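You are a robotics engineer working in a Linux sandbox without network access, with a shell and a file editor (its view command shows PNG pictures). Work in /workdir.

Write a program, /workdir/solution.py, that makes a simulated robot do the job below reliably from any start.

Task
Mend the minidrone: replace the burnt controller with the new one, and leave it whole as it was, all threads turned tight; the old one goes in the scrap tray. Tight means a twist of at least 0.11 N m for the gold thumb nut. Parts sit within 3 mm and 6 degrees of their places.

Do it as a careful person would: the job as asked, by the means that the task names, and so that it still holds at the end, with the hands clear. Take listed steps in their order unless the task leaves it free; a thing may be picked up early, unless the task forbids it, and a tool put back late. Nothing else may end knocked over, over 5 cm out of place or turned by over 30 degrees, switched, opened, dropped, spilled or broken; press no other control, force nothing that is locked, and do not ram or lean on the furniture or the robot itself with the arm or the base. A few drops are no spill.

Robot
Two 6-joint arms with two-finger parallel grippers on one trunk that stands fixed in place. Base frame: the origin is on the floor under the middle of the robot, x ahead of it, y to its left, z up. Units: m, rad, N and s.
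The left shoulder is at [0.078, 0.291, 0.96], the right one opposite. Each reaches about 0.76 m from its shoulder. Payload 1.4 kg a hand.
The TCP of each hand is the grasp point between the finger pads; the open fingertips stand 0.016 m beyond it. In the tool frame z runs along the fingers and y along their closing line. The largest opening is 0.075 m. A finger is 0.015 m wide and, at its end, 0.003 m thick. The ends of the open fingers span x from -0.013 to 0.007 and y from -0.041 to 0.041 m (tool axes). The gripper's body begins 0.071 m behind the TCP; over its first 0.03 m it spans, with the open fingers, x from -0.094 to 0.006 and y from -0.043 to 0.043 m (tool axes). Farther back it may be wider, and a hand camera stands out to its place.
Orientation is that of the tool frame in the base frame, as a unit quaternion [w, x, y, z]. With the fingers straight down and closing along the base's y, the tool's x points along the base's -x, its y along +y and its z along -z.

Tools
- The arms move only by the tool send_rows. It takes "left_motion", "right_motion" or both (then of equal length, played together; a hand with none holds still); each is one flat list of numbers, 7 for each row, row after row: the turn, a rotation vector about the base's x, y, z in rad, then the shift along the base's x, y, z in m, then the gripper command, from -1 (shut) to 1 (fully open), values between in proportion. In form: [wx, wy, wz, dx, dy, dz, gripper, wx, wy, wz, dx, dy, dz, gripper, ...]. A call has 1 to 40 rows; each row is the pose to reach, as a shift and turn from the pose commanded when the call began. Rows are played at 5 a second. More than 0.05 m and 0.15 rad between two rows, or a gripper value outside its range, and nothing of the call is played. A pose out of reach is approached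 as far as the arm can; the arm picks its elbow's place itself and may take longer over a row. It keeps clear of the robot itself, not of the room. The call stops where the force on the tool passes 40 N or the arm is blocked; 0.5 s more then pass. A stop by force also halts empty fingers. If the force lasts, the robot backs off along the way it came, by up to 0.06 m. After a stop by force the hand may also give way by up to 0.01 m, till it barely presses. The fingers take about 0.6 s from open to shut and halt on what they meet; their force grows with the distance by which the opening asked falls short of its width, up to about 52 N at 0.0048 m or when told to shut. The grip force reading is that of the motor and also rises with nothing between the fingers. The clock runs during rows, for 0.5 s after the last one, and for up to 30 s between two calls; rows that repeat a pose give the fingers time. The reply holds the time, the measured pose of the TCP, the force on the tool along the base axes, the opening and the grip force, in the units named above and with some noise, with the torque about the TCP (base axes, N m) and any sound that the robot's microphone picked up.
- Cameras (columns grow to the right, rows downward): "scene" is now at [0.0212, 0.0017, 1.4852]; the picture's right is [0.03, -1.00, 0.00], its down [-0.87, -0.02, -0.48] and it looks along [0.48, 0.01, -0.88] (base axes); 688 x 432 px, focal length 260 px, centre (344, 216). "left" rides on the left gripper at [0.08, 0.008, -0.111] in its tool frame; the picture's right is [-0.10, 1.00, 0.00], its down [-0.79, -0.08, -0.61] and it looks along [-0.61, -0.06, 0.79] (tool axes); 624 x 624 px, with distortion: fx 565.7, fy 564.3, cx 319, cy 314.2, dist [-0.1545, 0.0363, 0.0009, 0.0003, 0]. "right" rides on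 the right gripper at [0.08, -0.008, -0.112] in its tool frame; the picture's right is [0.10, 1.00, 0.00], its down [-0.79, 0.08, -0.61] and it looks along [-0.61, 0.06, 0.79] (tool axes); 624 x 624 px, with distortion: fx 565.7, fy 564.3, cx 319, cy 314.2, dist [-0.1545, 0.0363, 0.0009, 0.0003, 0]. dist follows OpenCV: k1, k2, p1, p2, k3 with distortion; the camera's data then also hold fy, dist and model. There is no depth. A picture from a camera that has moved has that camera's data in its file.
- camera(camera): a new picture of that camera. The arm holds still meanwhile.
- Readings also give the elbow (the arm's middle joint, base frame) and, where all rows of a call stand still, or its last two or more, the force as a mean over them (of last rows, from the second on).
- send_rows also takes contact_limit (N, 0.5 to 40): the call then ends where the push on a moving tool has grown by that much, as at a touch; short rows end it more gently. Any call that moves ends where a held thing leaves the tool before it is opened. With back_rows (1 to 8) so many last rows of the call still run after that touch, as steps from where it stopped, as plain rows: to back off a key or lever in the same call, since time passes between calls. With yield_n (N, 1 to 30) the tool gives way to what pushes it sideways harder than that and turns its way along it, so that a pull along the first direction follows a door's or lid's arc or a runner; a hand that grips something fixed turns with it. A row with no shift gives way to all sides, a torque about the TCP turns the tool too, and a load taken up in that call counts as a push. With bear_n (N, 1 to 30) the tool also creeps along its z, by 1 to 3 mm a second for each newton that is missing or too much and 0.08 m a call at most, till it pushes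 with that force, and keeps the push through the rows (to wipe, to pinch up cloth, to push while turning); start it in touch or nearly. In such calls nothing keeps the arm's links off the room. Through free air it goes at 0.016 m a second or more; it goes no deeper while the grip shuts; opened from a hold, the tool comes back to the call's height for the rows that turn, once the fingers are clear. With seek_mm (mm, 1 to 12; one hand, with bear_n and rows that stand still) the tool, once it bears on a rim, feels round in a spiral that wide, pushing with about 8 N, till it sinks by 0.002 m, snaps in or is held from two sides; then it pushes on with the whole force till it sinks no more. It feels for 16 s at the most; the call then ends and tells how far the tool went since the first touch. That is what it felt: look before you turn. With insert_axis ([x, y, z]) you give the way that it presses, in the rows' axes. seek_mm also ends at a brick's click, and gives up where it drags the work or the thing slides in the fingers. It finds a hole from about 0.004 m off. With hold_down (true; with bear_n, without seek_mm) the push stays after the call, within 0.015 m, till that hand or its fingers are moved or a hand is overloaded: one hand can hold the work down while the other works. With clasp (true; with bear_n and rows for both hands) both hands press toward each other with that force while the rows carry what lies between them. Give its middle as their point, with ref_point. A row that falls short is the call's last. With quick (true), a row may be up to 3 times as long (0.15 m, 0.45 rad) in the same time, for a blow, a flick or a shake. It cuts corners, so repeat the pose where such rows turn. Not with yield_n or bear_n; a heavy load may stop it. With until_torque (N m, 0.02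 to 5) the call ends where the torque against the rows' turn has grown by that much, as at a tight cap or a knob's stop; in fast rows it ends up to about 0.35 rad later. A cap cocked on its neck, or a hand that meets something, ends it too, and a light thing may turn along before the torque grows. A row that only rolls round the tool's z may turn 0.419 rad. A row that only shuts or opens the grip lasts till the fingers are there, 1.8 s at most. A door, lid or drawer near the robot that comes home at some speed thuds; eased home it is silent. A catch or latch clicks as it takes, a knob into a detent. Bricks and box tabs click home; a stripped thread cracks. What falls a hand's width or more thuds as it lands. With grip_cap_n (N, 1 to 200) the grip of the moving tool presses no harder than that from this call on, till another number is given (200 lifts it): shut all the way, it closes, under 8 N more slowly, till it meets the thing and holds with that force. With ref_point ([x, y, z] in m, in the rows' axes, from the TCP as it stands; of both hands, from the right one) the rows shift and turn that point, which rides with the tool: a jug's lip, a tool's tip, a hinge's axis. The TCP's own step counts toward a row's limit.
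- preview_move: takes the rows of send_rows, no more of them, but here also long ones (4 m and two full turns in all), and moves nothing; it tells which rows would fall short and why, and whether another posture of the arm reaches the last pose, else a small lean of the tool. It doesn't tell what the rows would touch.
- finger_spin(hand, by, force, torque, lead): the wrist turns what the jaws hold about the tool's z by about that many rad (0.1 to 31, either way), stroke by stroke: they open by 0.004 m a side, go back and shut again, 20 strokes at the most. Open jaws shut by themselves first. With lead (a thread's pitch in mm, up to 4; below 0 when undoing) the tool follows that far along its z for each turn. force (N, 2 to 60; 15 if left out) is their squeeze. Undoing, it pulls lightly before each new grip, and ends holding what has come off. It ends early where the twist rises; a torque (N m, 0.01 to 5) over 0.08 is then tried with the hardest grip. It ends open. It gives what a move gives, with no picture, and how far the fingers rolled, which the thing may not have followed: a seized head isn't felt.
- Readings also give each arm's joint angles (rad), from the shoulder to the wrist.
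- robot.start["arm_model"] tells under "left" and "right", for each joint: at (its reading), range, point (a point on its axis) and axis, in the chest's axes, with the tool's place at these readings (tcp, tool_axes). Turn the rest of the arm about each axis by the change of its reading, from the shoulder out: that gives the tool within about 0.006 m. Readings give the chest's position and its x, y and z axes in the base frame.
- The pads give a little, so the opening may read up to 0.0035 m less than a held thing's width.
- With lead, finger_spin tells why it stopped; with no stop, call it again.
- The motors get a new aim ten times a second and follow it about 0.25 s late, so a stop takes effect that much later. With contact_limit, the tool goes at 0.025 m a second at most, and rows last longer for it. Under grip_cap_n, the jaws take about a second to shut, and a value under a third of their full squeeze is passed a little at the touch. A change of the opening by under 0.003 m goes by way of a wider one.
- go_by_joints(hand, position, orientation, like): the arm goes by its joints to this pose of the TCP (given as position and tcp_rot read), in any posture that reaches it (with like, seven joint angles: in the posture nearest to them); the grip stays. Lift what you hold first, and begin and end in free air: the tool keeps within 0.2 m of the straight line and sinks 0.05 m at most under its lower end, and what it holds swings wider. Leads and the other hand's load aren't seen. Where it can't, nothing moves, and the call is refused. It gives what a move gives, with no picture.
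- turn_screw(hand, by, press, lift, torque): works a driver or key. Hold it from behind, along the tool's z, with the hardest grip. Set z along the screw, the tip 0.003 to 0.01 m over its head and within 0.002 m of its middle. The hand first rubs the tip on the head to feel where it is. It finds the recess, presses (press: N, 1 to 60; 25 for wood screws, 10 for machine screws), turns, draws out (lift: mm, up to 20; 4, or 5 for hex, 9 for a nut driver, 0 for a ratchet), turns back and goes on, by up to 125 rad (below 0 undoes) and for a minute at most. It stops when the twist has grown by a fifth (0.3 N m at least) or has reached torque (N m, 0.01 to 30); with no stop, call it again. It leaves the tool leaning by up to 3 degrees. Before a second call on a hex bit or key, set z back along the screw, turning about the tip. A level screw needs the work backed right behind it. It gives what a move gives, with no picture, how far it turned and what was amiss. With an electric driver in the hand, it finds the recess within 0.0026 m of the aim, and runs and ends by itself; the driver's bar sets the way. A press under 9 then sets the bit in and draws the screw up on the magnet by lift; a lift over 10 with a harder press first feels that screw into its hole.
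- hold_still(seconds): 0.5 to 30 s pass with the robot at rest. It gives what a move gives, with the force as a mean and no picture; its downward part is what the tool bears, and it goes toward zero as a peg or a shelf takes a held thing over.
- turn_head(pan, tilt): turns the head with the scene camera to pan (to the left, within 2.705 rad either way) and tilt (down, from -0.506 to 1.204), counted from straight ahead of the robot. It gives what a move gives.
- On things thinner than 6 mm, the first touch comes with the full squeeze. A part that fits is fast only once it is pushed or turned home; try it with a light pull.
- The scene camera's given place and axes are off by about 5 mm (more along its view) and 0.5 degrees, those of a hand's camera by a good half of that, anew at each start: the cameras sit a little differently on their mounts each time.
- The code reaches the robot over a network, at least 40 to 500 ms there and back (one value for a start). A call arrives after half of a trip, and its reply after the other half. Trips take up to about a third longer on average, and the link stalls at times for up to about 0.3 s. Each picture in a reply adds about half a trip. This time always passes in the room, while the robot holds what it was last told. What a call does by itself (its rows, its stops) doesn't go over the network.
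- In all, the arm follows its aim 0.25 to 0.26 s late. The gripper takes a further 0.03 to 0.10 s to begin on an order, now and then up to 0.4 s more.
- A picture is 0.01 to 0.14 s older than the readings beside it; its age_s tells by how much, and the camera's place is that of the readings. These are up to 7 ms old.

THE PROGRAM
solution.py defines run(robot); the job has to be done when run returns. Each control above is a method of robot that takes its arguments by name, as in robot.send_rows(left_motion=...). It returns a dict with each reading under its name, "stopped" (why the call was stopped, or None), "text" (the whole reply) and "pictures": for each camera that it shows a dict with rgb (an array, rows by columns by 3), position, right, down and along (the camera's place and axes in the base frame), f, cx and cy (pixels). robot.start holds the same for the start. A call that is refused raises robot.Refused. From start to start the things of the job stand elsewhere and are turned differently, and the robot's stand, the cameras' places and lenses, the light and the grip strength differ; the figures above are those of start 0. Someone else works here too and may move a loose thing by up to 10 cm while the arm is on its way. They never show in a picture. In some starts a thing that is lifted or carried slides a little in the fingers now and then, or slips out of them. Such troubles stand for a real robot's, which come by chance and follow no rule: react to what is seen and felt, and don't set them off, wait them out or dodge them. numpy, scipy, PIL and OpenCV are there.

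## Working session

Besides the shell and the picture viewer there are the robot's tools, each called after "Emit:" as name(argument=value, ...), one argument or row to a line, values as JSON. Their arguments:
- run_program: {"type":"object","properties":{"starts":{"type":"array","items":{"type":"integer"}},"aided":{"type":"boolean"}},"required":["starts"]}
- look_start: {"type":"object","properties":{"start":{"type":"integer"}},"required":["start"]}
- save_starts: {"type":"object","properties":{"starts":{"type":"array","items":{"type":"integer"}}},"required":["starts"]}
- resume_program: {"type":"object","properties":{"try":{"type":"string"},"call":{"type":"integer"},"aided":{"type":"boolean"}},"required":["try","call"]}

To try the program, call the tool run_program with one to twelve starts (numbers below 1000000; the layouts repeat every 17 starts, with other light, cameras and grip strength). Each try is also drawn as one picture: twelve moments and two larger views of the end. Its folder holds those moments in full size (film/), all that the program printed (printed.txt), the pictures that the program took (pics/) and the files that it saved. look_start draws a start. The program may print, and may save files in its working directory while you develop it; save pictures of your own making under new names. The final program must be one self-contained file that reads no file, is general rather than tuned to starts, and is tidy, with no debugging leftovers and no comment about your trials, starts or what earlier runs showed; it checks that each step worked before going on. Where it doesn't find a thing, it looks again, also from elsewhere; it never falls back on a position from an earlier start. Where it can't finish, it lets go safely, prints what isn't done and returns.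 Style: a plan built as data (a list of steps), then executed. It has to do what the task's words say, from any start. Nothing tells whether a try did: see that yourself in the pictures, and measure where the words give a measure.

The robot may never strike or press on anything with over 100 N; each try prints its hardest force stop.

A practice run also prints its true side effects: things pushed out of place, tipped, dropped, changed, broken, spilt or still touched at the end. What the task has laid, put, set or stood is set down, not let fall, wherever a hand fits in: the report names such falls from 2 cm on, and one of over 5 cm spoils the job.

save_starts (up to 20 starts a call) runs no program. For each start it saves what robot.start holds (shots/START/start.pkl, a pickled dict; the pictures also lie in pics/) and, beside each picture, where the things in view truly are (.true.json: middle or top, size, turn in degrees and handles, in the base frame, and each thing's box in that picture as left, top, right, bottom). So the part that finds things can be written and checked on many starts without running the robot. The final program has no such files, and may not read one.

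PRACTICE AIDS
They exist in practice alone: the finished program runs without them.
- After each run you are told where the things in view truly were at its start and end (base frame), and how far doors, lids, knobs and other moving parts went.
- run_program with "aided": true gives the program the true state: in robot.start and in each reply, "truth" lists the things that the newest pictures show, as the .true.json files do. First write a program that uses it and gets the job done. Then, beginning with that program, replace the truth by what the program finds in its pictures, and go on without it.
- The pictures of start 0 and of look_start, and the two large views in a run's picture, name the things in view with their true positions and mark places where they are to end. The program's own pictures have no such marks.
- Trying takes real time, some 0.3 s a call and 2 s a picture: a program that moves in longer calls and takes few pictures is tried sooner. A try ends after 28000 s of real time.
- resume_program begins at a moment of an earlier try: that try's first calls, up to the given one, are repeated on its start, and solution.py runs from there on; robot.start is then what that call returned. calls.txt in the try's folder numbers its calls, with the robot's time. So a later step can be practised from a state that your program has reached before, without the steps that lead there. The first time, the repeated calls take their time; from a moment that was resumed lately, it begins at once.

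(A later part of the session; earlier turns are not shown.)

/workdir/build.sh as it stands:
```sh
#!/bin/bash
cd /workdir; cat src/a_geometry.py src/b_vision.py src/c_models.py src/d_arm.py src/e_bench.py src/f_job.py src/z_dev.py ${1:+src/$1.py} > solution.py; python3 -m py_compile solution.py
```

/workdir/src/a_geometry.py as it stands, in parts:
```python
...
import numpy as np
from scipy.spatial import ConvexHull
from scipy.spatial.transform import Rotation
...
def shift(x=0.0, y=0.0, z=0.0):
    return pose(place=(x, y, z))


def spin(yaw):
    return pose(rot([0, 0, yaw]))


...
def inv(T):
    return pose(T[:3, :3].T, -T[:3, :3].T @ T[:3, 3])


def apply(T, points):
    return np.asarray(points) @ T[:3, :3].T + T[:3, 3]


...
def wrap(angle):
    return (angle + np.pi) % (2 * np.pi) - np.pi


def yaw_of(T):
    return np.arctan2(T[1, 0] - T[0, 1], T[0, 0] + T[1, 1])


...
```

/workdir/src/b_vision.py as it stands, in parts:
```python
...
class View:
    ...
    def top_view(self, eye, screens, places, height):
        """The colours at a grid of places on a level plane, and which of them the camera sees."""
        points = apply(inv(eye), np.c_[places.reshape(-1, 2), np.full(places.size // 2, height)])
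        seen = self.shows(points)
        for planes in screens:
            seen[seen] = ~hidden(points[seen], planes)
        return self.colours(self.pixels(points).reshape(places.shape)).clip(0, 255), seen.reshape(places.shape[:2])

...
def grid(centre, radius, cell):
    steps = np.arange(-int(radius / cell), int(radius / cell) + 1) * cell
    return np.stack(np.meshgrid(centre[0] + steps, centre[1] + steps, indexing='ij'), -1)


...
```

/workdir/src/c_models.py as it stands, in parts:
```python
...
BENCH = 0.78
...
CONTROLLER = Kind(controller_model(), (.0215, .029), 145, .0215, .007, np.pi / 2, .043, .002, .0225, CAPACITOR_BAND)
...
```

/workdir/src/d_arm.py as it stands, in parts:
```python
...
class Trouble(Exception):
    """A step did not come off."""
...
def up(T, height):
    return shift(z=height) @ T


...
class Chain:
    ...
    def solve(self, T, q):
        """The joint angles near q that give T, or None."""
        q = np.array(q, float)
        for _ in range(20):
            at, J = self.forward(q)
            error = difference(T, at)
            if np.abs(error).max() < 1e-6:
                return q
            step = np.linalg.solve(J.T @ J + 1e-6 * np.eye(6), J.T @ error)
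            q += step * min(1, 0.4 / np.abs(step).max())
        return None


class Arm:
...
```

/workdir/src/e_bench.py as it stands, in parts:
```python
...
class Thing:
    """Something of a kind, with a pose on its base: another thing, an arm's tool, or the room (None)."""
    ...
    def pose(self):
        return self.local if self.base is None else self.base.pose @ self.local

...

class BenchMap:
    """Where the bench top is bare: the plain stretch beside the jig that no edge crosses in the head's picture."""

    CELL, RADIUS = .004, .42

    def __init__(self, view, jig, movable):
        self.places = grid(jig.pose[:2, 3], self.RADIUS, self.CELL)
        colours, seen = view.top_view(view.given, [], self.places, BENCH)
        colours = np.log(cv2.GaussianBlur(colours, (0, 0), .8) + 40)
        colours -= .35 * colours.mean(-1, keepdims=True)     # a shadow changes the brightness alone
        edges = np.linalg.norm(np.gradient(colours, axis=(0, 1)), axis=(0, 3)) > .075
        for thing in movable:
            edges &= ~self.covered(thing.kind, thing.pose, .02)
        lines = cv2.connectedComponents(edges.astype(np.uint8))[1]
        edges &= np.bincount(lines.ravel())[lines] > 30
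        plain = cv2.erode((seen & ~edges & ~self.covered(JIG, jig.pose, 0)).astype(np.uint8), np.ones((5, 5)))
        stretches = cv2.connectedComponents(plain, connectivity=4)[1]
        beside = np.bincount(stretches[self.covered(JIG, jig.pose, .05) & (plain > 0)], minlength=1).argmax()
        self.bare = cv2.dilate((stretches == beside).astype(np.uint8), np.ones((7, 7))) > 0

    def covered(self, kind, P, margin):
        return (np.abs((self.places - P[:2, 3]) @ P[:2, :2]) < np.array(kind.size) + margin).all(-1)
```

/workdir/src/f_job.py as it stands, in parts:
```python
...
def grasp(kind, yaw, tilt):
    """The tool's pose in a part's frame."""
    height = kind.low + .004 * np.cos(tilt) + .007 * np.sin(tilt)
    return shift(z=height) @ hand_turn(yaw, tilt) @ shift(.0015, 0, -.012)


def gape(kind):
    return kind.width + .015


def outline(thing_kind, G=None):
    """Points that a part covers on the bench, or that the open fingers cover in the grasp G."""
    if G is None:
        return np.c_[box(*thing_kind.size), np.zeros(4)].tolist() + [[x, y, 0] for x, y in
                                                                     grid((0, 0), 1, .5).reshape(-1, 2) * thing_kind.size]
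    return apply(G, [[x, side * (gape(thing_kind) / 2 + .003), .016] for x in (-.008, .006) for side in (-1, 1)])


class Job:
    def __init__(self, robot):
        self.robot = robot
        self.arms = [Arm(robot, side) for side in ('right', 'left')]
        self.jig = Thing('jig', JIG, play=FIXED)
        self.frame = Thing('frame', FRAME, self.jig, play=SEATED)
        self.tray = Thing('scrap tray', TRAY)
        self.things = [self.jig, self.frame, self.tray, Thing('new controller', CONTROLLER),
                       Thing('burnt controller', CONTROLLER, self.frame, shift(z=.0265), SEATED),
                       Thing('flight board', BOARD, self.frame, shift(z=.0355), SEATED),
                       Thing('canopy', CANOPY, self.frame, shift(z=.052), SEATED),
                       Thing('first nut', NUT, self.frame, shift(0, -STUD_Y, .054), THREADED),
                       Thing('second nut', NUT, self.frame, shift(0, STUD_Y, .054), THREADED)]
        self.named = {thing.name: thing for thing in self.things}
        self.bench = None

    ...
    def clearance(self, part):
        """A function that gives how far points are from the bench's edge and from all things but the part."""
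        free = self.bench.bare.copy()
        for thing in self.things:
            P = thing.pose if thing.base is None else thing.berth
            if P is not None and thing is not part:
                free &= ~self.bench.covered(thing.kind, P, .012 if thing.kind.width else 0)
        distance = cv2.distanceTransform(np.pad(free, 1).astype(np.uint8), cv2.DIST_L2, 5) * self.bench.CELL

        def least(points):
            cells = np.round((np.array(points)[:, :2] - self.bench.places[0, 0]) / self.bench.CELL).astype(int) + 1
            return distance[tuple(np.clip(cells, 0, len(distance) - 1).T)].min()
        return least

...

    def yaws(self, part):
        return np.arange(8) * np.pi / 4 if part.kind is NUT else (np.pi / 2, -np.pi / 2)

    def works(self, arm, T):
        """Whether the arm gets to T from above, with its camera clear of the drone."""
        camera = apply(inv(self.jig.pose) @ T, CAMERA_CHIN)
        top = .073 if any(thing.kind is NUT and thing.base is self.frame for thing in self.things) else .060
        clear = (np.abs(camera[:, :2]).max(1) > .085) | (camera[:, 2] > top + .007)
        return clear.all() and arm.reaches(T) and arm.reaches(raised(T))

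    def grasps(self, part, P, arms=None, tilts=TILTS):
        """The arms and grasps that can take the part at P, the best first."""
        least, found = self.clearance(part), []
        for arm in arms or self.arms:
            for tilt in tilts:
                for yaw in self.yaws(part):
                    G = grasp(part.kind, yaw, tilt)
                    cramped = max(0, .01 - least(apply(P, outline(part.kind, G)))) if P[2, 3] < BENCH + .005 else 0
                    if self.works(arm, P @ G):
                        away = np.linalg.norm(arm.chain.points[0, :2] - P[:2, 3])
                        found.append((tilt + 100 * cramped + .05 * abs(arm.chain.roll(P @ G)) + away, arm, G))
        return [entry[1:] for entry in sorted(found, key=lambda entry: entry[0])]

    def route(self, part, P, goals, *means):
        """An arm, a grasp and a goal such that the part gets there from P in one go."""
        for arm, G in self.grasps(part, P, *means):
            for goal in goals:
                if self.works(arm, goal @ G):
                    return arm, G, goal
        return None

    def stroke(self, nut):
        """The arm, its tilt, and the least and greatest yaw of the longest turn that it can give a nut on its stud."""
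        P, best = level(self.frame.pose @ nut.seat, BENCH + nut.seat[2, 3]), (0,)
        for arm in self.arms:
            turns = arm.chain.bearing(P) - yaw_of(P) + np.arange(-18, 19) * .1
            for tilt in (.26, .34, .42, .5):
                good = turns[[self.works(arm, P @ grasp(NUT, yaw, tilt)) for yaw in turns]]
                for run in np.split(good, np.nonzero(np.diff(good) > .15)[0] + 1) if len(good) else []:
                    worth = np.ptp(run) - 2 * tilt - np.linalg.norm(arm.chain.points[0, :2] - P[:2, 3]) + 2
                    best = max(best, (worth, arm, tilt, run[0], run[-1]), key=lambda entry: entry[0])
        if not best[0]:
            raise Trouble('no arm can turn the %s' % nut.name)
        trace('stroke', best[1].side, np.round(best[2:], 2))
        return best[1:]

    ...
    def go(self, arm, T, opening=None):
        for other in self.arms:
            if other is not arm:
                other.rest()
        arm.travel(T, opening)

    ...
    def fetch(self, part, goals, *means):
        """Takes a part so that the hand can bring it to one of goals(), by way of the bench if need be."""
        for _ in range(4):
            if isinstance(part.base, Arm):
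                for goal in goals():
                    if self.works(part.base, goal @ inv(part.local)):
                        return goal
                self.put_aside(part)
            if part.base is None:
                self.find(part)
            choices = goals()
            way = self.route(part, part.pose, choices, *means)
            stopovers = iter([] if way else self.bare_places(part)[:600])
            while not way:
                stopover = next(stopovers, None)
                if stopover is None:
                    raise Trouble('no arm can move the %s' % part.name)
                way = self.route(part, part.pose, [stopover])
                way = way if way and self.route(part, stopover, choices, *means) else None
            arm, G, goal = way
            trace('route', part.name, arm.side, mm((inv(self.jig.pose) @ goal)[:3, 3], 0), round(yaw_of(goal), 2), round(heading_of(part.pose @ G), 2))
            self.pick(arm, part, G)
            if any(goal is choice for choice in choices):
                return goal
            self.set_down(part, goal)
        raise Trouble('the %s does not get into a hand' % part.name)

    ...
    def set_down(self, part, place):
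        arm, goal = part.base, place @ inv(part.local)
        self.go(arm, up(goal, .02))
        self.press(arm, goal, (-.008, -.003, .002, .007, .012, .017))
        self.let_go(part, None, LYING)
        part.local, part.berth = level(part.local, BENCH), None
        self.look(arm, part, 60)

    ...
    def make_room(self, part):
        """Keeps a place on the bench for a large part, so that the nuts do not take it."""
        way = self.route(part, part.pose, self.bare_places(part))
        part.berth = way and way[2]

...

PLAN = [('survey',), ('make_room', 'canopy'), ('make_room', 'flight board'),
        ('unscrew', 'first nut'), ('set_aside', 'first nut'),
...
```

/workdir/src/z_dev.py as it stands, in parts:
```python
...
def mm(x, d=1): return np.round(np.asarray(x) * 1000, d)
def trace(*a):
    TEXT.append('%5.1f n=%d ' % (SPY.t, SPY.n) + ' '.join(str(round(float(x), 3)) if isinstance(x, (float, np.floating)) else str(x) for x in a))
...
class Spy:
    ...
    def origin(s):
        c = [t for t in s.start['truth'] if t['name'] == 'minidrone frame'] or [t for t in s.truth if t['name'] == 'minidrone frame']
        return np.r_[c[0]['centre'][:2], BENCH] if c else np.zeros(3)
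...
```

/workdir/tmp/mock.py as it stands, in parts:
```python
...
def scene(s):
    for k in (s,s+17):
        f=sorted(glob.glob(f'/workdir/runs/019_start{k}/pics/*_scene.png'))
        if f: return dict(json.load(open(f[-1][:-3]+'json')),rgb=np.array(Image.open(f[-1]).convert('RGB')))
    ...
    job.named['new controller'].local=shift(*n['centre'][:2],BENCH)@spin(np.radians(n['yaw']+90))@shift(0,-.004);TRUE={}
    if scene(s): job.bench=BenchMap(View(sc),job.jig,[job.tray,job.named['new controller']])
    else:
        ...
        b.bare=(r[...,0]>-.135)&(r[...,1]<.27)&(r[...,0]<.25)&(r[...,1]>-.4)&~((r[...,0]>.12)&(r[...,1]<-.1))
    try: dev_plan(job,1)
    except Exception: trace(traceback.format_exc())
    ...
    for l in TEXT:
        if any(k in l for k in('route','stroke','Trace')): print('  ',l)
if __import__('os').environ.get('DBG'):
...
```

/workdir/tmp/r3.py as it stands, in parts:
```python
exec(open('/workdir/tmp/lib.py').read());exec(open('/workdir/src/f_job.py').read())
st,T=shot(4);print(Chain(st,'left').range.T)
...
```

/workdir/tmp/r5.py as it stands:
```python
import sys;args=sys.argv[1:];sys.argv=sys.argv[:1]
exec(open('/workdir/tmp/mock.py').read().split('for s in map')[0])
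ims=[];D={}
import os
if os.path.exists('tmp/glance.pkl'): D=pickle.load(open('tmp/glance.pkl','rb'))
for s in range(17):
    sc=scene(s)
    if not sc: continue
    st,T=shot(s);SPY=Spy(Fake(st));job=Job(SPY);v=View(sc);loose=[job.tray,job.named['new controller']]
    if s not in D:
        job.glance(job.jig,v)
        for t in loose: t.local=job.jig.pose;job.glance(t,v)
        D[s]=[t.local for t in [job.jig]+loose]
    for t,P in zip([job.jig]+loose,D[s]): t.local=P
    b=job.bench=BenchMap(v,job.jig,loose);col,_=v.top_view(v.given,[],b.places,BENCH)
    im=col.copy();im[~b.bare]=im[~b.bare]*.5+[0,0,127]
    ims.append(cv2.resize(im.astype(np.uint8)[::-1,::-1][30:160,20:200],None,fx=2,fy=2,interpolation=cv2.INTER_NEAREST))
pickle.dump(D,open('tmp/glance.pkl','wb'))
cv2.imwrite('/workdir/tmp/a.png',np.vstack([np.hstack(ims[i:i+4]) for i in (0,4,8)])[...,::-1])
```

View /workdir/tmp/a.png

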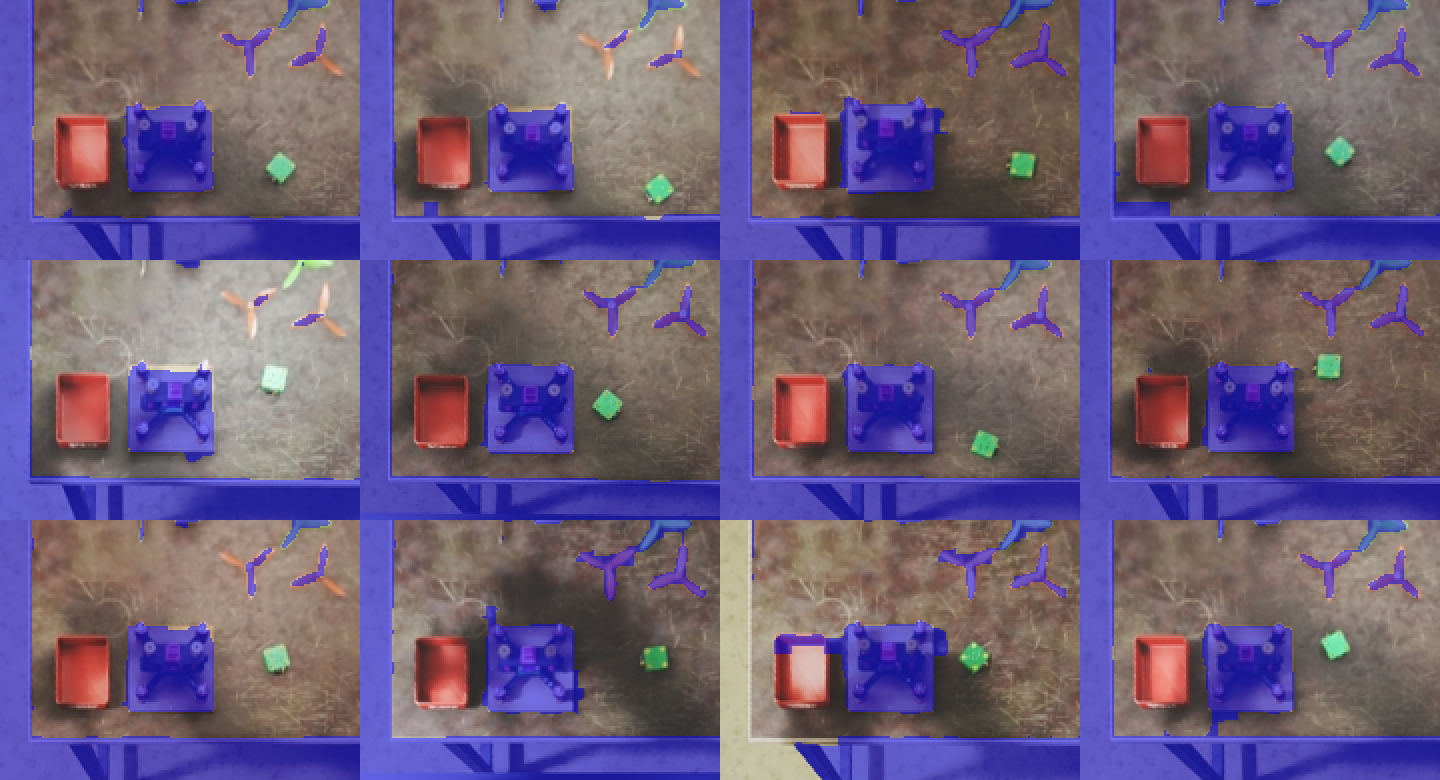

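```bash
cd /workdir; python3 - <<'E'
p='/workdir/src/e_bench.py';s=open(p).read()
a=s.index("class BenchMap")
s=s[:a]+'''class BenchMap:
    """Where the bench top is bare, from the head's picture: a grid round the jig, laid along the jig's sides."""

    CELL, RADIUS = .004, .4

    def __init__(self, view, jig, movable):
        self.origin, cells = jig.pose, grid((0, 0), self.RADIUS, self.CELL)
        self.places = cells @ jig.pose[:2, :2].T + jig.pose[:2, 3]
        colours, plain = view.top_view(view.given, [], self.places, BENCH)
        colours = np.log(cv2.GaussianBlur(colours, (0, 0), .8) + 40)
        steps = cells[:, 0, 0]
        for axis in (0, 1):                                  # a straight edge that runs past the jig is the bench's rim
            slope = maximum_filter1d(np.linalg.norm(np.gradient(colours, axis=axis), axis=-1), 3, axis)
            along = np.median(np.compress(np.abs(steps) < .13, slope, 1 - axis), 1 - axis)
            rims = steps[(along > max(.06, 2.5 * np.median(along))) & (np.abs(steps) > .115)]
            plain &= cells[..., axis] > rims[rims < 0].max(initial=-1) - 1.5 * self.CELL
            plain &= cells[..., axis] < rims[rims > 0].min(initial=1) + 1.5 * self.CELL
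        inner = cv2.erode(plain.astype(np.uint8), np.ones((9, 9))) > 0
        colours -= .7 * colours.mean(-1, keepdims=True)      # a shadow changes the brightness alone
        edges = inner & (np.linalg.norm(np.gradient(colours, axis=(0, 1)), axis=(0, 3)) > .045)
        for thing in [jig] + movable:
            edges &= ~self.covered(thing.kind, thing.pose, .028)
        lines = cv2.connectedComponents(edges.astype(np.uint8))[1]
        edges &= np.bincount(lines.ravel())[lines] > 30
        self.bare = plain & (cv2.morphologyEx(edges.astype(np.uint8), cv2.MORPH_CLOSE, np.ones((9, 9))) == 0)

    def covered(self, kind, P, margin):
        return (np.abs((self.places - P[:2, 3]) @ P[:2, :2]) < np.array(kind.size) + margin).all(-1)

    def clearance(self, free):
        """A function that gives, for sets of points, how far each set is from the nearest cell that is not free."""
        distance = cv2.distanceTransform(np.pad(free, 1).astype(np.uint8), cv2.DIST_L2, 5) * self.CELL

        def least(points):
            local = (np.asarray(points)[..., :2] - self.origin[:2, 3]) @ self.origin[:2, :2]
            cells = np.clip(np.round(local / self.CELL).astype(int) + len(distance) // 2, 0, len(distance) - 1)
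            return distance[cells[..., 0], cells[..., 1]].min(-1)
        return least
'''
open(p,'w').write(s)
p='/workdir/src/a_geometry.py';s=open(p).read()
s=s.replace("from scipy.spatial import ConvexHull","from scipy.ndimage import maximum_filter1d\nfrom scipy.spatial import ConvexHull");open(p,'w').write(s)
p='/workdir/src/f_job.py';s=open(p).read()
a=s.index("        distance = cv2.distanceTransform(np.pad(free");b=s.index("    def yaws(self")
s=s[:a]+'''        return self.bench.clearance(free)

    def bare_places(self, part):
        """Poses on the bench with room for the part and the fingers, the handiest first."""
        least, here, found = self.clearance(part), part.pose, []
        points = np.r_[footprint(part.kind), fingerprint(part.kind, grasp(part.kind, np.pi / 2, 0))]
        places = self.bench.places[::2, ::2].reshape(-1, 2)
        away = np.linalg.norm(places - (here[:2, 3] + self.jig.pose[:2, 3]) / 2, axis=1)
        for yaw in yaw_of(self.jig.pose) + np.arange(8) * np.pi / 4:
            room = least(places[:, None] + apply(spin(yaw), points)[:, :2])
            cost = away + .025 * abs(wrap(yaw - yaw_of(here))) + 600 * np.maximum(.022 - room, 0) ** 2
            found += [(cost[i], *places[i], yaw) for i in np.nonzero((room > .005) & (away < .3))[0]]
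        return [shift(x, y, BENCH) @ spin(yaw) for _, x, y, yaw in sorted(found)]

'''+s[b:]
a=s.index("def outline(thing_kind");b=s.index("class Job:")
s=s[:a]+'''def footprint(kind):
    """Points that a part covers on the bench."""
    return np.c_[grid((0, 0), 1, .5).reshape(-1, 2) * kind.size, np.zeros(25)]


def fingerprint(kind, G):
    """Points that the open fingertips cover in the grasp G."""
    return apply(G, [[x, side * (gape(kind) / 2 + .003), .016] for x in (-.007, .007) for side in (-1, 1)])


'''+s[b:]
s=s.replace("least(apply(P, outline(part.kind, G)))","least(apply(P, fingerprint(part.kind, G)))")
s=s.replace(".012 if thing.kind.width else 0)",".008 if thing.kind.width else .002)")
open(p,'w').write(s)
E
./build.sh; python3 tmp/r5.py
```

```text
(no output)
```

View /workdir/tmp/a.png

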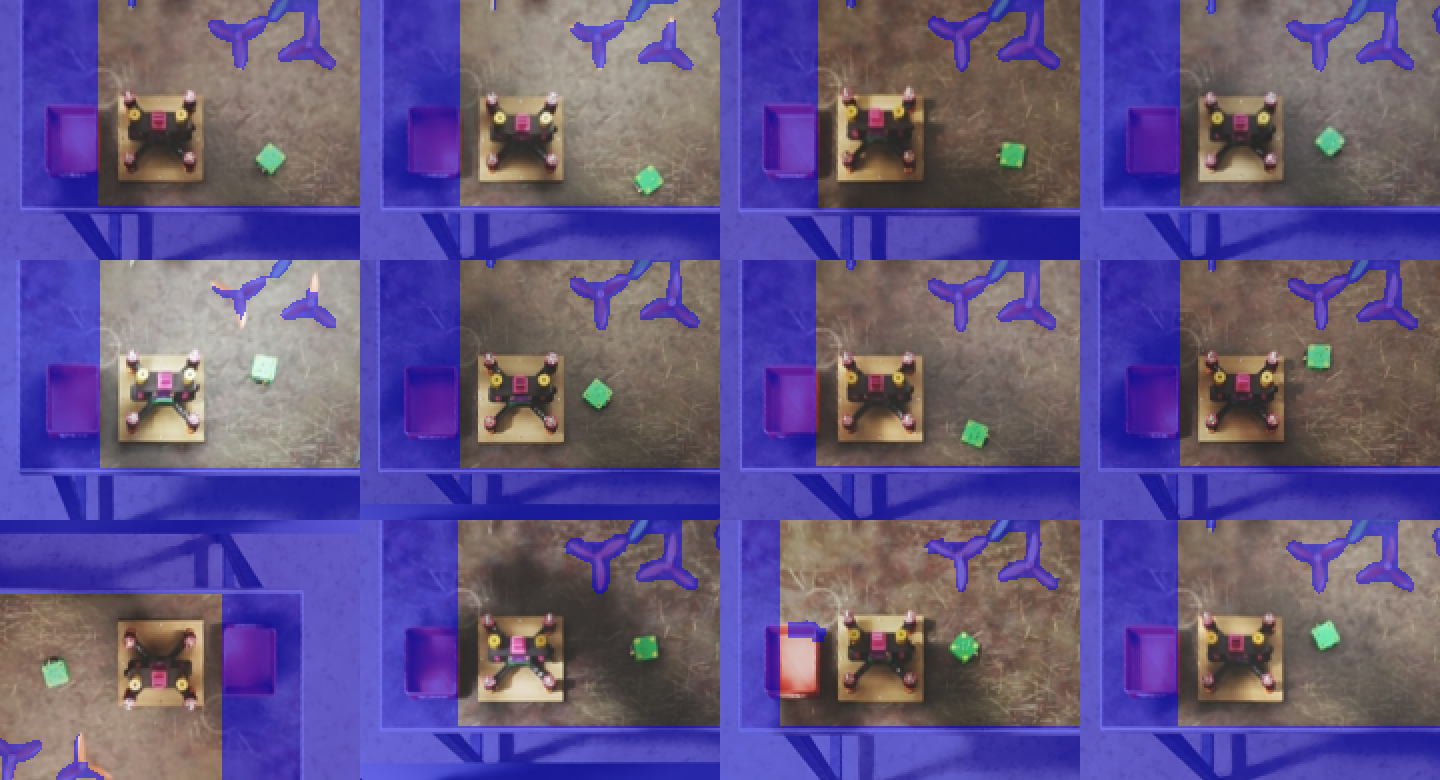

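```bash
cd /workdir; sed -i 's/along = np.median(np.compress(np.abs(steps) < .13, slope, 1 - axis), 1 - axis)/along = np.percentile(np.compress(np.abs(steps) < .13, slope, 1 - axis), 25, 1 - axis)/; s/max(.06, 2.5 \* np.median(along))/max(.05, 3 * np.median(along))/' src/e_bench.py; ./build.sh; python3 tmp/r5.py; python3 - <<'E'
p='/workdir/tmp/mock.py';s=open(p).read()
a=s.index("    if scene(s): job.bench");b=s.index("    try: dev_plan")
s=s[:a]+'''    b=job.bench=BenchMap.__new__(BenchMap);b.origin=job.jig.pose;r=grid((0,0),b.RADIUS,b.CELL);b.places=r+d[:2]
    b.bare=(r[...,0]>-.135)&(r[...,1]<.27)&(r[...,0]<.25)&~((r[...,0]>.12)&(r[...,1]<-.1))
'''+s[b:]
s=s.replace("if any(k in l for k in('route','stroke','Trace'))","if any(k in l for k in('route','stroke','Trace','set down'))")
open(p,'w').write(s)
p='/workdir/src/f_job.py';s=open(p).read()
s=s.replace("""        arm, goal = part.base, place @ inv(part.local)
        self.go(arm, up(goal, .02))""","""        arm, goal = part.base, place @ inv(part.local)
        trace('set down', part.name, mm((inv(self.jig.pose) @ place)[:2, 3], 0), round(yaw_of(place), 2), 'room', mm(self.clearance(part)(apply(place, footprint(part.kind))), 0))
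        self.go(arm, up(goal, .02))""")
open(p,'w').write(s)
E
./build.sh; time python3 tmp/mock.py 4 0
```

```text
START 4 sim 173 real 67
     0.0 n=0 stroke left [ 0.5  -1.56  0.64]
    26.9 n=13 set down first nut [-112.  -24.] -1.57 room 16.0
    37.4 n=18 stroke left [ 0.26 -1.6   1.  ]
    59.6 n=28 set down second nut [-112.   32.] -1.57 room 16.0
    70.7 n=33 route canopy left [ -32. -128.    0.] 1.57 -1.57
    84.9 n=41 set down canopy [ -32. -128.] 1.57 room 20.0
   100.5 n=48 route flight board left [ -88. -200.    0.] 0.79 -1.57
   114.3 n=56 set down flight board [ -88. -200.] 0.79 room 17.0
   131.3 n=63 route burnt controller left [-13. 172.   4.] 1.57 -1.57
   173.3 n=83 Traceback (most recent call last):
  File "/workdir/tmp/mock.py", line 52, in <module>
    try: dev_plan(job,1)
         ~~~~~~~~^^^^^^^
  File "<string>", line 1391, in dev_plan
  File "<string>", line 1276, in fit
  File "<string>", line 1100, in fetch
Trouble: no arm can move the new controller

START 0 sim 362 real 66
     0.0 n=0 stroke left [ 0.42 -1.79  0.61]
    28.3 n=13 set down first nut [-112.  -24.] -1.57 room 16.0
    38.8 n=18 stroke left [ 0.26 -2.14  1.26]
    63.0 n=28 set down second nut [-112.   32.] -1.57 room 16.0
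    74.5 n=33 route canopy left [ -64. -112.    0.] 1.57 -1.57
    88.7 n=41 set down canopy [ -64. -112.] 1.57 room 12.0
   104.3 n=48 route flight board left [-104.  112.    0.] 1.57 -1.57
   118.1 n=56 set down flight board [-104.  112.] 1.57 room 8.0
   133.7 n=63 route burnt controller left [-13. 172.   4.] 1.57 -1.57
   174.9 n=83 route new controller right [ -72. -192.    0.] 0.79 -0.72
   187.4 n=90 set down new controller [ -72. -192.] 0.79 room 20.0
   201.0 n=97 route new controller left [ 0.  0. 26.] 0.0 -0.79
   240.8 n=116 route flight board left [ 0.  0. 35.] 0.0 0.0
   272.8 n=134 route canopy left [ 0.  0. 52.] 0.0 0.0
   304.2 n=152 route first nut left [  0. -42.  54.] -0.96 -0.0
   332.3 n=169 route second nut left [ 0. 42. 54.] -0.31 -0.0
real	2m13.640s
user	2m13.233s
sys	0m0.492s
```

View /workdir/tmp/a.png

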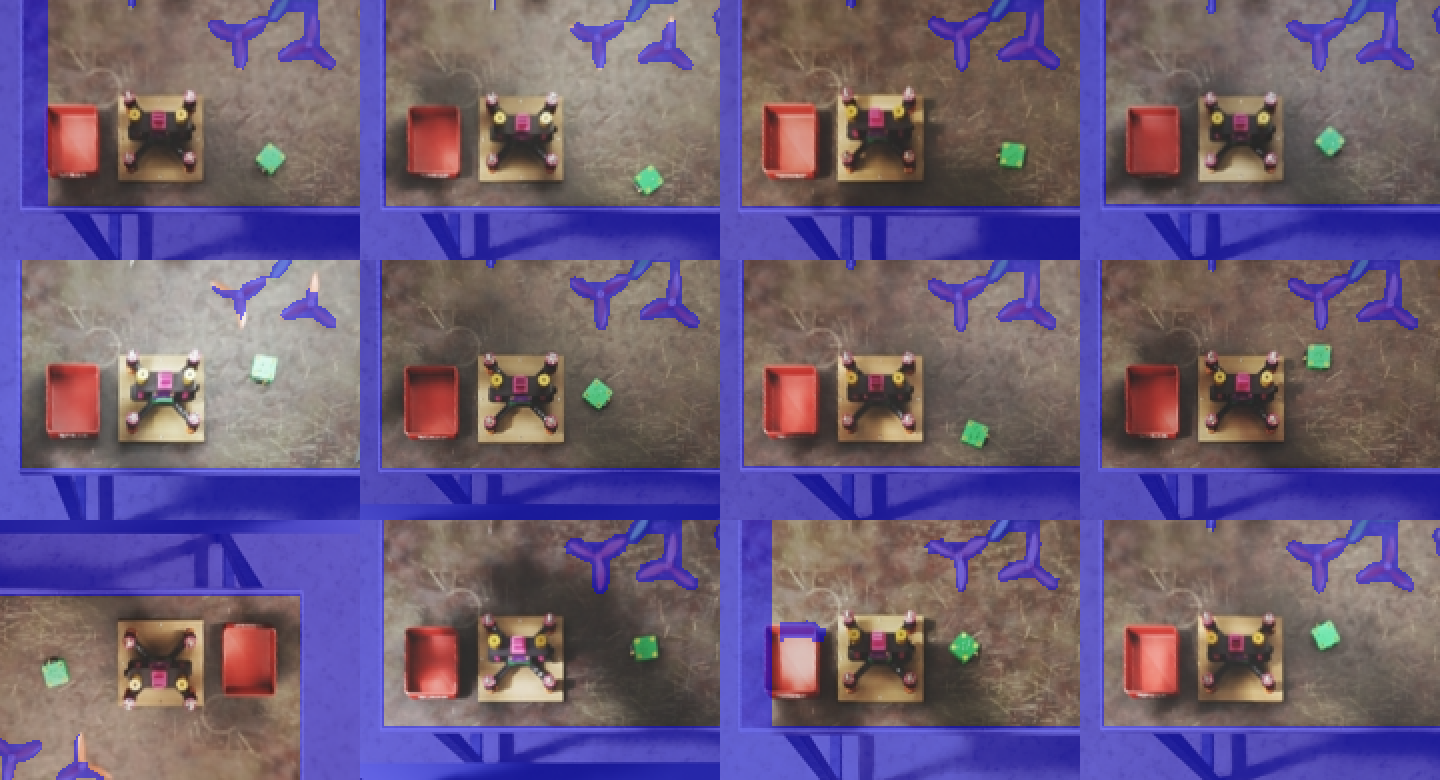

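```bash
cd /workdir; python3 - <<'E'
p='/workdir/src/f_job.py';s=open(p).read()
def rep(a,b):
    global s
    assert a in s,a
    s=s.replace(a,b)
rep('''            P = thing.pose if thing.base is None else thing.berth
            if P is not None and thing is not part:
                free &= ~self.bench.covered(thing.kind, P, .008 if thing.kind.width else .002)
''','''            for P in [thing.pose] * (thing.base is None) + [thing.berth]:
                if P is not None and thing is not part:
                    free &= ~self.bench.covered(thing.kind, P, .008 if thing.kind.width else .002)
''')
rep('''    def stroke(self, nut):''','''    def detour(self, part, goals, *means):
        """The route to a place on the bench from which the part gets to one of the goals in one go."""
        begins = self.grasps(part, part.pose)
        ends = [end for goal in goals[:8] for end in self.grasps(part, goal, *means)]
        for place in self.bare_places(part):
            if any(self.works(arm, place @ G) for arm, G in ends):
                for arm, G in begins:
                    if self.works(arm, place @ G):
                        return arm, G, place
        return None

    def stroke(self, nut):''')
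a=s.index("            way = self.route(part, part.pose, choices, *means)");b=s.index("            arm, G, goal = way")
s=s[:a]+'''            way = self.route(part, part.pose, choices, *means) or self.detour(part, choices, *means)
            if not way:
                raise Trouble('no arm can move the %s' % part.name)
'''+s[b:]
rep('''        """Keeps a place on the bench for a large part, so that the nuts do not take it."""
        way = self.route(part, part.pose, self.bare_places(part))
''','''        """Keeps a place on the bench for a part, so that those set aside earlier do not take it."""
        if part.base is None:
            way = self.detour(part, [self.frame.pose @ part.seat])
        else:
            way = self.route(part, part.pose, self.bare_places(part))
''')
rep("('make_room', 'canopy'),","('make_room', 'new controller'), ('make_room', 'canopy'),")
rep("Thing('new controller', CONTROLLER),","Thing('new controller', CONTROLLER, None, shift(z=.0265)),")
open(p,'w').write(s)
p='/workdir/src/d_arm.py';s=open(p).read()
rep('''            q += step * min(1, 0.4 / np.abs(step).max())
''','''            q += step * min(1, 0.4 / np.abs(step).max())
            if q[2] < .1:
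                break
''')
open(p,'w').write(s)
E
./build.sh; time python3 tmp/mock.py 4 0 | cut -c1-100
```

```text
START 4 sim 373 real 19
     0.0 n=0 stroke left [ 0.5  -1.56  0.64]
    26.9 n=13 set down first nut [-112.  -24.] -1.57 room 16.0
    37.4 n=18 stroke left [ 0.26 -1.6   1.  ]
    59.6 n=28 set down second nut [-112.   32.] -1.57 room 16.0
    70.7 n=33 route canopy left [ -32. -152.    0.] 0.79 -1.57
    84.9 n=41 set down canopy [ -32. -152.] 0.79 room 14.0
    99.7 n=48 route flight board left [ 88. 176.   0.] 1.57 -1.57
   112.5 n=56 set down flight board [ 88. 176.] 1.57 room 16.0
   128.5 n=63 route burnt controller left [-13. 172.   4.] 1.57 -1.57
   170.5 n=83 route new controller right [ -80. -208.    0.] 0.79 1.41
   183.0 n=90 set down new controller [ -80. -208.] 0.79 room 20.0
   200.4 n=97 route new controller left [ 0.  0. 26.] 0.0 -0.79
   240.0 n=116 route flight board left [ 0.  0. 35.] 0.0 0.0
   277.2 n=135 route canopy left [ 0.  0. 52.] 0.0 -0.79
   315.2 n=154 route first nut left [  0. -42.  54.] -0.93 -0.0
   343.5 n=171 route second nut left [ 0. 42. 54.] -0.57 -0.0
START 0 sim 358 real 22
     0.0 n=0 stroke left [ 0.42 -1.79  0.61]
    28.3 n=13 set down first nut [-112.  -24.] -1.57 room 16.0
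    38.8 n=18 stroke left [ 0.26 -2.14  1.26]
    63.0 n=28 set down second nut [-112.   32.] -1.57 room 16.0
    74.5 n=33 route canopy left [-104. -144.    0.] 0.0 -1.57
    88.7 n=41 set down canopy [-104. -144.] 0.0 room 8.0
   104.1 n=48 route flight board left [-104.  112.    0.] 1.57 -1.57
   115.9 n=56 set down flight board [-104.  112.] 1.57 room 8.0
   131.5 n=63 route burnt controller left [-13. 172.   4.] 1.57 -1.57
   172.7 n=83 route new controller right [ -16. -144.    0.] 0.79 -0.72
   185.2 n=90 set down new controller [ -16. -144.] 0.79 room 24.0
   199.0 n=97 route new controller left [ 0.  0. 26.] 0.0 -0.79
   238.6 n=116 route flight board left [ 0.  0. 35.] 0.0 0.0
   269.4 n=134 route canopy left [ 0.  0. 52.] 0.0 -1.57
   299.8 n=152 route first nut left [  0. -42.  54.] -0.96 -0.0
   327.9 n=169 route second nut left [ 0. 42. 54.] -0.31 -0.0
real	0m41.047s
user	0m40.635s
sys	0m0.592s
```

Emit:
run_program(
  starts=[1,4],
  aided=true,
)

```text
start 1: the program ran to its end; ended at 217 s after 76 calls; force stops 0; side effects: none; picture: runs/020_start1/film.png
truly, at the start (base frame, m): new controller middle [0.407, -0.203, 0.784], turned -63.0 degrees; purple flight board middle [0.384, -0.04, 0.82], turned -90.0 degrees; canopy plate middle [0.384, -0.04, 0.842], turned -90.0 degrees; gold thumb nut middle [0.384, 0.002, 0.844], turned -90.0 degrees; gold thumb nut middle [0.384, -0.082, 0.844], turned -90.0 degrees; burnt controller middle [0.384, -0.036, 0.811], turned -90.0 degrees; scrap tray top [0.371, 0.132, 0.784], turned 90.0 degrees; scrap tray middle [0.371, 0.132, 0.794], turned -90.0 degrees; minidrone frame middle [0.384, -0.04, 0.815], turned -90.0 degrees; orange left-turning propeller middle [0.576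, -0.2, 0.783], turned -171.0 degrees; orange right-turning propeller middle [0.561, -0.342, 0.783], turned -134.0 degrees
truly, at the end (base frame, m): new controller middle [0.407, -0.203, 0.784], turned -63.0 degrees; purple flight board middle [0.384, -0.04, 0.82], turned -90.0 degrees; canopy plate middle [0.384, -0.04, 0.842], turned -90.0 degrees; gold thumb nut middle [0.384, 0.002, 0.844], turned -90.0 degrees; gold thumb nut middle [0.321, -0.225, 0.789], turned -116.0 degrees; burnt controller middle [0.384, -0.036, 0.811], turned -90.0 degrees; scrap tray top [0.371, 0.132, 0.784], turned 90.0 degrees; minidrone frame middle [0.384, -0.04, 0.815], turned -90.0 degrees; scrap tray middle [0.371, 0.132, 0.794], turned -90.0 degrees; orange left-turning propeller middle [0.576, -0.2, 0.783], turned -171.0 degrees; red screwdriver middle [0.701, 0.014, 0.792], turned 175.0 degrees; white parts tray middle [0.726, -0.076, 0.797], turned 92.0 degrees; orange right-turning propeller middle [0.561, -0.342, 0.783], turned -134.0 degrees; spare battery connector middle [0.613, -0.453, 0.784], turned 131.0 degrees; battery lead middle [0.626, -0.511, 0.79]; purple battery plug middle [0.639, -0.451, 0.784], turned 96.0 degrees
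truly, parts that move: arm switch turns from -16 (shut) to 16 (open) degrees: -16 at the start, -16 to -16 on the way, -16 at the end
Traceback (most recent call last):
  File "solution.py", line 1388, in run
    (globals().get('experiment') or dev_plan)(job, first)
    ~~~~~~~~~~~~~~~~~~~~~~~~~~~~~~~~~~~~~~~~~^^^^^^^^^^^^
  File "solution.py", line 1402, in dev_plan
    getattr(job, action)(*(job.named[name] for name in names))
    ~~~~~~~~~~~~~~~~~~~~^^^^^^^^^^^^^^^^^^^^^^^^^^^^^^^^^^^^^^
  File "solution.py", line 1213, in unscrew
    self.straddle(arm, nut, grasp(NUT, start, tilt))
    ~~~~~~~~~~~~~^^^^^^^^^^^^^^^^^^^^^^^^^^^^^^^^^^^
  File "solution.py", line 1075, in straddle
    raise Trouble('the fingers do not get round the %s' % part.name)
<run_path>.Trouble: the fingers do not get round the second nut

start 4: the program ran to its end; ended at 402 s after 158 calls; force stops 0; side effects: none; picture: runs/020_start4/film.png
truly, at the start (base frame, m): new controller middle [0.502, -0.144, 0.784], turned -99.0 degrees; purple flight board middle [0.534, 0.11, 0.82], turned -90.0 degrees; canopy plate middle [0.534, 0.11, 0.842], turned -90.0 degrees; gold thumb nut middle [0.534, 0.152, 0.844], turned -90.0 degrees; gold thumb nut middle [0.534, 0.068, 0.844], turned -90.0 degrees; burnt controller middle [0.534, 0.114, 0.811], turned -90.0 degrees; minidrone frame middle [0.534, 0.11, 0.815], turned -90.0 degrees; scrap tray middle [0.521, 0.282, 0.794], turned -90.0 degrees; orange right-turning propeller middle [0.711, -0.192, 0.783], turned -134.0 degrees; spare battery connector middle [0.763, -0.303, 0.784], turned 131.0 degrees; battery lead middle [0.776, -0.361, 0.79]; battery lead middle [0.783, -0.361, 0.79]; purple battery plug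 middle [0.789, -0.301, 0.784], turned 96.0 degrees; purple flight battery middle [0.77, -0.445, 0.795], turned -92.0 degrees; orange left-turning propeller middle [0.726, -0.05, 0.783], turned -171.0 degrees
truly, at the end (base frame, m): new controller middle [0.502, -0.144, 0.784], turned -99.0 degrees; purple flight board middle [0.535, 0.109, 0.82], turned -90.0 degrees; canopy plate middle [0.535, 0.109, 0.842], turned -90.0 degrees; gold thumb nut middle [0.418, 0.215, 0.789], turned -113.0 degrees; gold thumb nut middle [0.509, -0.018, 0.789], turned -40.0 degrees; burnt controller middle [0.535, 0.113, 0.811], turned -90.0 degrees; scrap tray top [0.521, 0.282, 0.784], turned 90.0 degrees; scrap tray middle [0.521, 0.282, 0.794], turned -90.0 degrees; minidrone frame middle [0.535, 0.11, 0.815], turned -90.0 degrees; orange left-turning propeller middle [0.726, -0.05, 0.783], turned -171.0 degrees
truly, parts that move: beeper switch turns from -16 (shut) to 16 (open) degrees: -16 at the start, -16 to -16 on the way, -16 at the end
Traceback (most recent call last):
  File "solution.py", line 1388, in run
    (globals().get('experiment') or dev_plan)(job, first)
    ~~~~~~~~~~~~~~~~~~~~~~~~~~~~~~~~~~~~~~~~~^^^^^^^^^^^^
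  File "solution.py", line 1402, in dev_plan
    getattr(job, action)(*(job.named[name] for name in names))
    ~~~~~~~~~~~~~~~~~~~~^^^^^^^^^^^^^^^^^^^^^^^^^^^^^^^^^^^^^^
  File "solution.py", line 1239, in set_aside
    self.set_down(part, self.fetch(part, lambda: self.bare_places(part)))
                        ~~~~~~~~~~^^^^^^^^^^^^^^^^^^^^^^^^^^^^^^^^^^^^^^
  File "solution.py", line 1110, in fetch
    raise Trouble('no arm can move the %s' % part.name)
<run_path>.Trouble: no arm can move the canopy
```

```bash
cd /workdir; cut -c1-150 runs/020_start1/trace.txt | head -130
```

```text
  0.0 n=0 ===== survey
  8.2 n=4 ===== make_room new controller
  8.2 n=4 ===== make_room canopy
  8.2 n=4 ===== make_room flight board
  8.2 n=4 ===== unscrew first nut
  8.2 n=4 stroke right [ 0.26 -1.19  2.41]
 16.6 n=6 find jig [ 4.4 10.5] 0.72 -0.05
 16.6 n=6    look jig jig:100/141 fra:157/218 bur:10/25 fli:30/52 can:63/94 fir:42/46 sec:45/46 jump [ 2.8 -2.8 -2.4]
 24.2 n=8    look jig jig:73/76 fra:75/112 bur:0/10 fli:2/20 can:43/76 fir:45/46 sec:0/0 jump [1.5 4.8 1.6]
 27.6 n=10    look jig jig:68/68 fra:77/114 bur:0/13 fli:7/26 can:53/78 fir:45/46 sec:6/8 jump [ 0.  -3.2  0.8]
 27.6 n=10 servo [-1.2 -4.5 -1.5 -8.6 13.  -8.1]
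 31.1 n=12    look jig jig:71/71 fra:80/115 bur:0/14 fli:13/33 can:55/79 fir:43/46 sec:11/18 jump [ 0.2 -0.3 -0.1]
 31.1 n=12 servo [-0.6  0.  -1.2 -6.5  2.8 -0.2]
 33.5 n=14    look jig jig:66/66 fra:72/107 bur:1/16 fli:18/37 can:53/73 fir:45/46 sec:22/31 jump [-0.2 -0.2  0.2]
 33.5 n=14 straddle [ 0.2  0.7  1.1 -0.8 -6.2 -0.3]
 41.2 n=16    look jig jig:64/64 fra:74/107 bur:3/17 fli:22/45 can:54/75 fir:43/46 sec:21/31 jump [ 0.9  0.4 -0.4]
 41.2 n=16 wind 0.46 [ 0.5  1.2 -2. ]
 48.5 n=18    look jig jig:62/62 fra:71/107 bur:2/17 fli:24/45 can:52/78 fir:43/46 sec:20/32 jump [0.  0.4 0.3]
 48.5 n=18 wind 0.88 [-0.6  1.  -0.7]
 56.0 n=20    look jig jig:63/64 fra:72/107 bur:0/15 fli:25/43 can:50/76 fir:43/46 sec:22/31 jump [ 0.1 -0.1 -0.2]
 56.0 n=20 wind 1.3 [ 1.3  0.8 -1.2]
 63.4 n=22    look jig jig:62/62 fra:74/108 bur:1/16 fli:20/41 can:50/79 fir:44/46 sec:20/29 jump [-0.  -0.1  0.2]
 63.4 n=22 wind 1.74 [-0.2 -0.1 -0.7]
 70.8 n=24    look jig jig:62/62 fra:72/107 bur:0/16 fli:19/41 can:50/79 fir:43/46 sec:21/31 jump [-0.1 -0.1 -0.3]
 70.8 n=24 wind 2.22 [-0.4 -0.1 -0.8]
 78.1 n=26    look jig jig:64/64 fra:74/109 bur:0/16 fli:19/41 can:49/78 fir:42/46 sec:22/29 jump [0.  0.1 0.3]
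 78.1 n=26 wind 2.65 [-0.5 -0.5 -1.1]
 86.0 n=28    look jig jig:64/64 fra:75/109 bur:0/16 fli:20/41 can:54/81 fir:44/46 sec:19/29 jump [-0.1  0.2  0.1]
 86.0 n=28 wind 3.07 [-0.2  0.1 -0.5]
 93.7 n=30    look jig jig:64/64 fra:72/109 bur:1/16 fli:16/40 can:53/80 fir:44/46 sec:18/29 jump [ 0.2 -0.1 -0.1]
 93.7 n=30 wind 3.49 [ 0.4  0.7 -0.4]
101.1 n=32    look jig jig:62/62 fra:72/110 bur:1/16 fli:19/41 can:55/82 fir:43/46 sec:20/29 jump [-0.1  0.1 -0.1]
101.1 n=32 wind 3.94 [-0.2 -0.1 -0.3]
109.0 n=34    look jig jig:64/64 fra:74/110 bur:1/15 fli:14/36 can:54/81 fir:43/46 sec:16/25 jump [0.3 0.1 0.2]
109.0 n=34 wind 4.52 [ 0.8 -0.2 -0.7]
111.3 n=35 gap 0.018
115.4 n=37    look jig jig:64/84 fra:120/172 bur:13/26 fli:37/51 can:63/97 fir:24/28 sec:43/46 jump [-3.6  1.7 -0.1]
115.4 n=37 pulled 12.5 [-0.2  0.   0. ]
117.8 n=38 ===== set_aside first nut
117.8 n=38 set down first nut [ -56. -184.] 0.01 room 20.0
124.6 n=40 press -8.0 6.8 -0.8
125.9 n=41 press -3.0 3.9 -0.8
127.1 n=42 press 2.0 3.4 -0.8
132.4 n=46    look first nut fir:26/46 jump [ 2.1  2.1 -9.2]
132.4 n=46 ===== unscrew second nut
132.4 n=46 stroke left [ 0.26 -2.53  1.07]
142.4 n=49 find jig [ 51.  -82.3] 0.1 -1.32
142.4 n=49 find jig [  8.  -45.2] 0.16 3.13
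142.4 n=49 find jig [-61.2 -86.5] 0.1 -0.02
142.4 n=49 find jig [-16.4 111.6] 0.12 -1.55
142.4 n=49 find jig [0. 0.] 0.15 -3.12
159.7 n=51 find jig [-56.2  49.3] 0.22 -0.02
159.7 n=51 find jig [0. 0.] 0.09 -0.26
168.3 n=53 find jig [ 3.9 -4.5] 0.17 -1.57
168.3 n=53 find jig [-56.3 -50.7] 0.19 -1.6
168.3 n=53 find jig [ 57.5 -44.1] 0.09 -0.26
168.3 n=53 find jig [0. 0.] 0.29 3.13
180.1 n=55 find jig [-77.1 -38.5] 0.68 -0.03
180.1 n=55    look jig jig:57/78 fra:57/108 bur:20/21 fli:28/30 can:77/126 sec:38/46 jump [ 2.8 19.1 -6.2]
187.1 n=57    look jig jig:78/95 fra:111/185 bur:12/24 fli:35/48 can:63/96 sec:44/46 jump [ 1.3  4.2 -0.3]
190.7 n=59    look jig jig:62/79 fra:84/151 bur:11/24 fli:39/52 can:63/92 sec:43/46 jump [-0.8  1.2  0.7]
190.7 n=59 servo [ 1.2  2.1 -1.6 -0.2  9.5 -3. ]
194.1 n=61    look jig jig:65/83 fra:87/154 bur:12/24 fli:37/50 can:67/96 sec:45/46 jump [-0.4 -0.3 -0.2]
194.1 n=61 servo [ 1.9  0.2  0.   3.  -3.3 -1. ]
197.7 n=63    look jig jig:66/84 fra:88/152 bur:12/24 fli:42/51 can:63/94 sec:44/46 jump [ 0.   0.1 -0.2]
197.7 n=63 servo [ 2.4  1.5 -0.9 -1.5 -0.9 -4.1]
201.2 n=65    look jig jig:66/84 fra:89/154 bur:12/24 fli:38/50 can:65/95 sec:44/46 jump [0. 0. 0.]
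201.2 n=65 servo [ 3.   1.2 -0.8 -0.4 -2.   1.1]
204.7 n=67    look jig jig:65/84 fra:85/151 bur:12/24 fli:38/52 can:61/93 sec:44/46 jump [ 0.2 -0.1  0.1]
204.7 n=67 servo [ 2.9  2.3 -2.4  0.6  2.6  2.3]
207.2 n=69    look jig jig:64/83 fra:88/148 bur:12/24 fli:42/55 can:56/89 sec:43/46 jump [-0.1  0.3  0.3]
207.2 n=69 straddle [ 3.1  0.7  0.4  0.6 -0.2 -0.2]
209.7 n=71    look jig jig:63/82 fra:87/151 bur:11/24 fli:42/54 can:56/87 sec:42/46 jump [-0.  -0.2 -0.1]
209.7 n=71 straddle [ 4.1  0.1 -0.1 -0.8 -4.3  1. ]
212.2 n=73    look jig jig:53/72 fra:83/145 bur:11/24 fli:43/55 can:54/86 sec:39/46 jump [ 0.4 -0.  -0.1]
212.2 n=73 straddle [ 1.1  2.4 -3.6  6.4  6.1 -1. ]
214.7 n=75    look jig jig:57/76 fra:85/145 bur:11/24 fli:37/55 can:55/87 sec:41/46 jump [-0.2  0.1 -0.1]
214.7 n=75 straddle [ 1.7  1.1 -2.7  1.7  4.5 -2.4]
217.1 n=76 Traceback (most recent call last):
  File "solution.py", line 1388, in run
    (globals().get('experiment') or dev_plan)(job, first)
    ~~~~~~~~~~~~~~~~~~~~~~~~~~~~~~~~~~~~~~~~~^^^^^^^^^^^^
  File "solution.py", line 1402, in dev_plan
    getattr(job, action)(*(job.named[name] for name in names))
    ~~~~~~~~~~~~~~~~~~~~^^^^^^^^^^^^^^^^^^^^^^^^^^^^^^^^^^^^^^
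  File "solution.py", line 1213, in unscrew
    self.straddle(arm, nut, grasp(NUT, start, tilt))
    ~~~~~~~~~~~~~^^^^^^^^^^^^^^^^^^^^^^^^^^^^^^^^^^^
  File "solution.py", line 1075, in straddle
    raise Trouble('the fingers do not get round the %s' % part.name)
<run_path>.Trouble: the fingers do not get round the second nut
```

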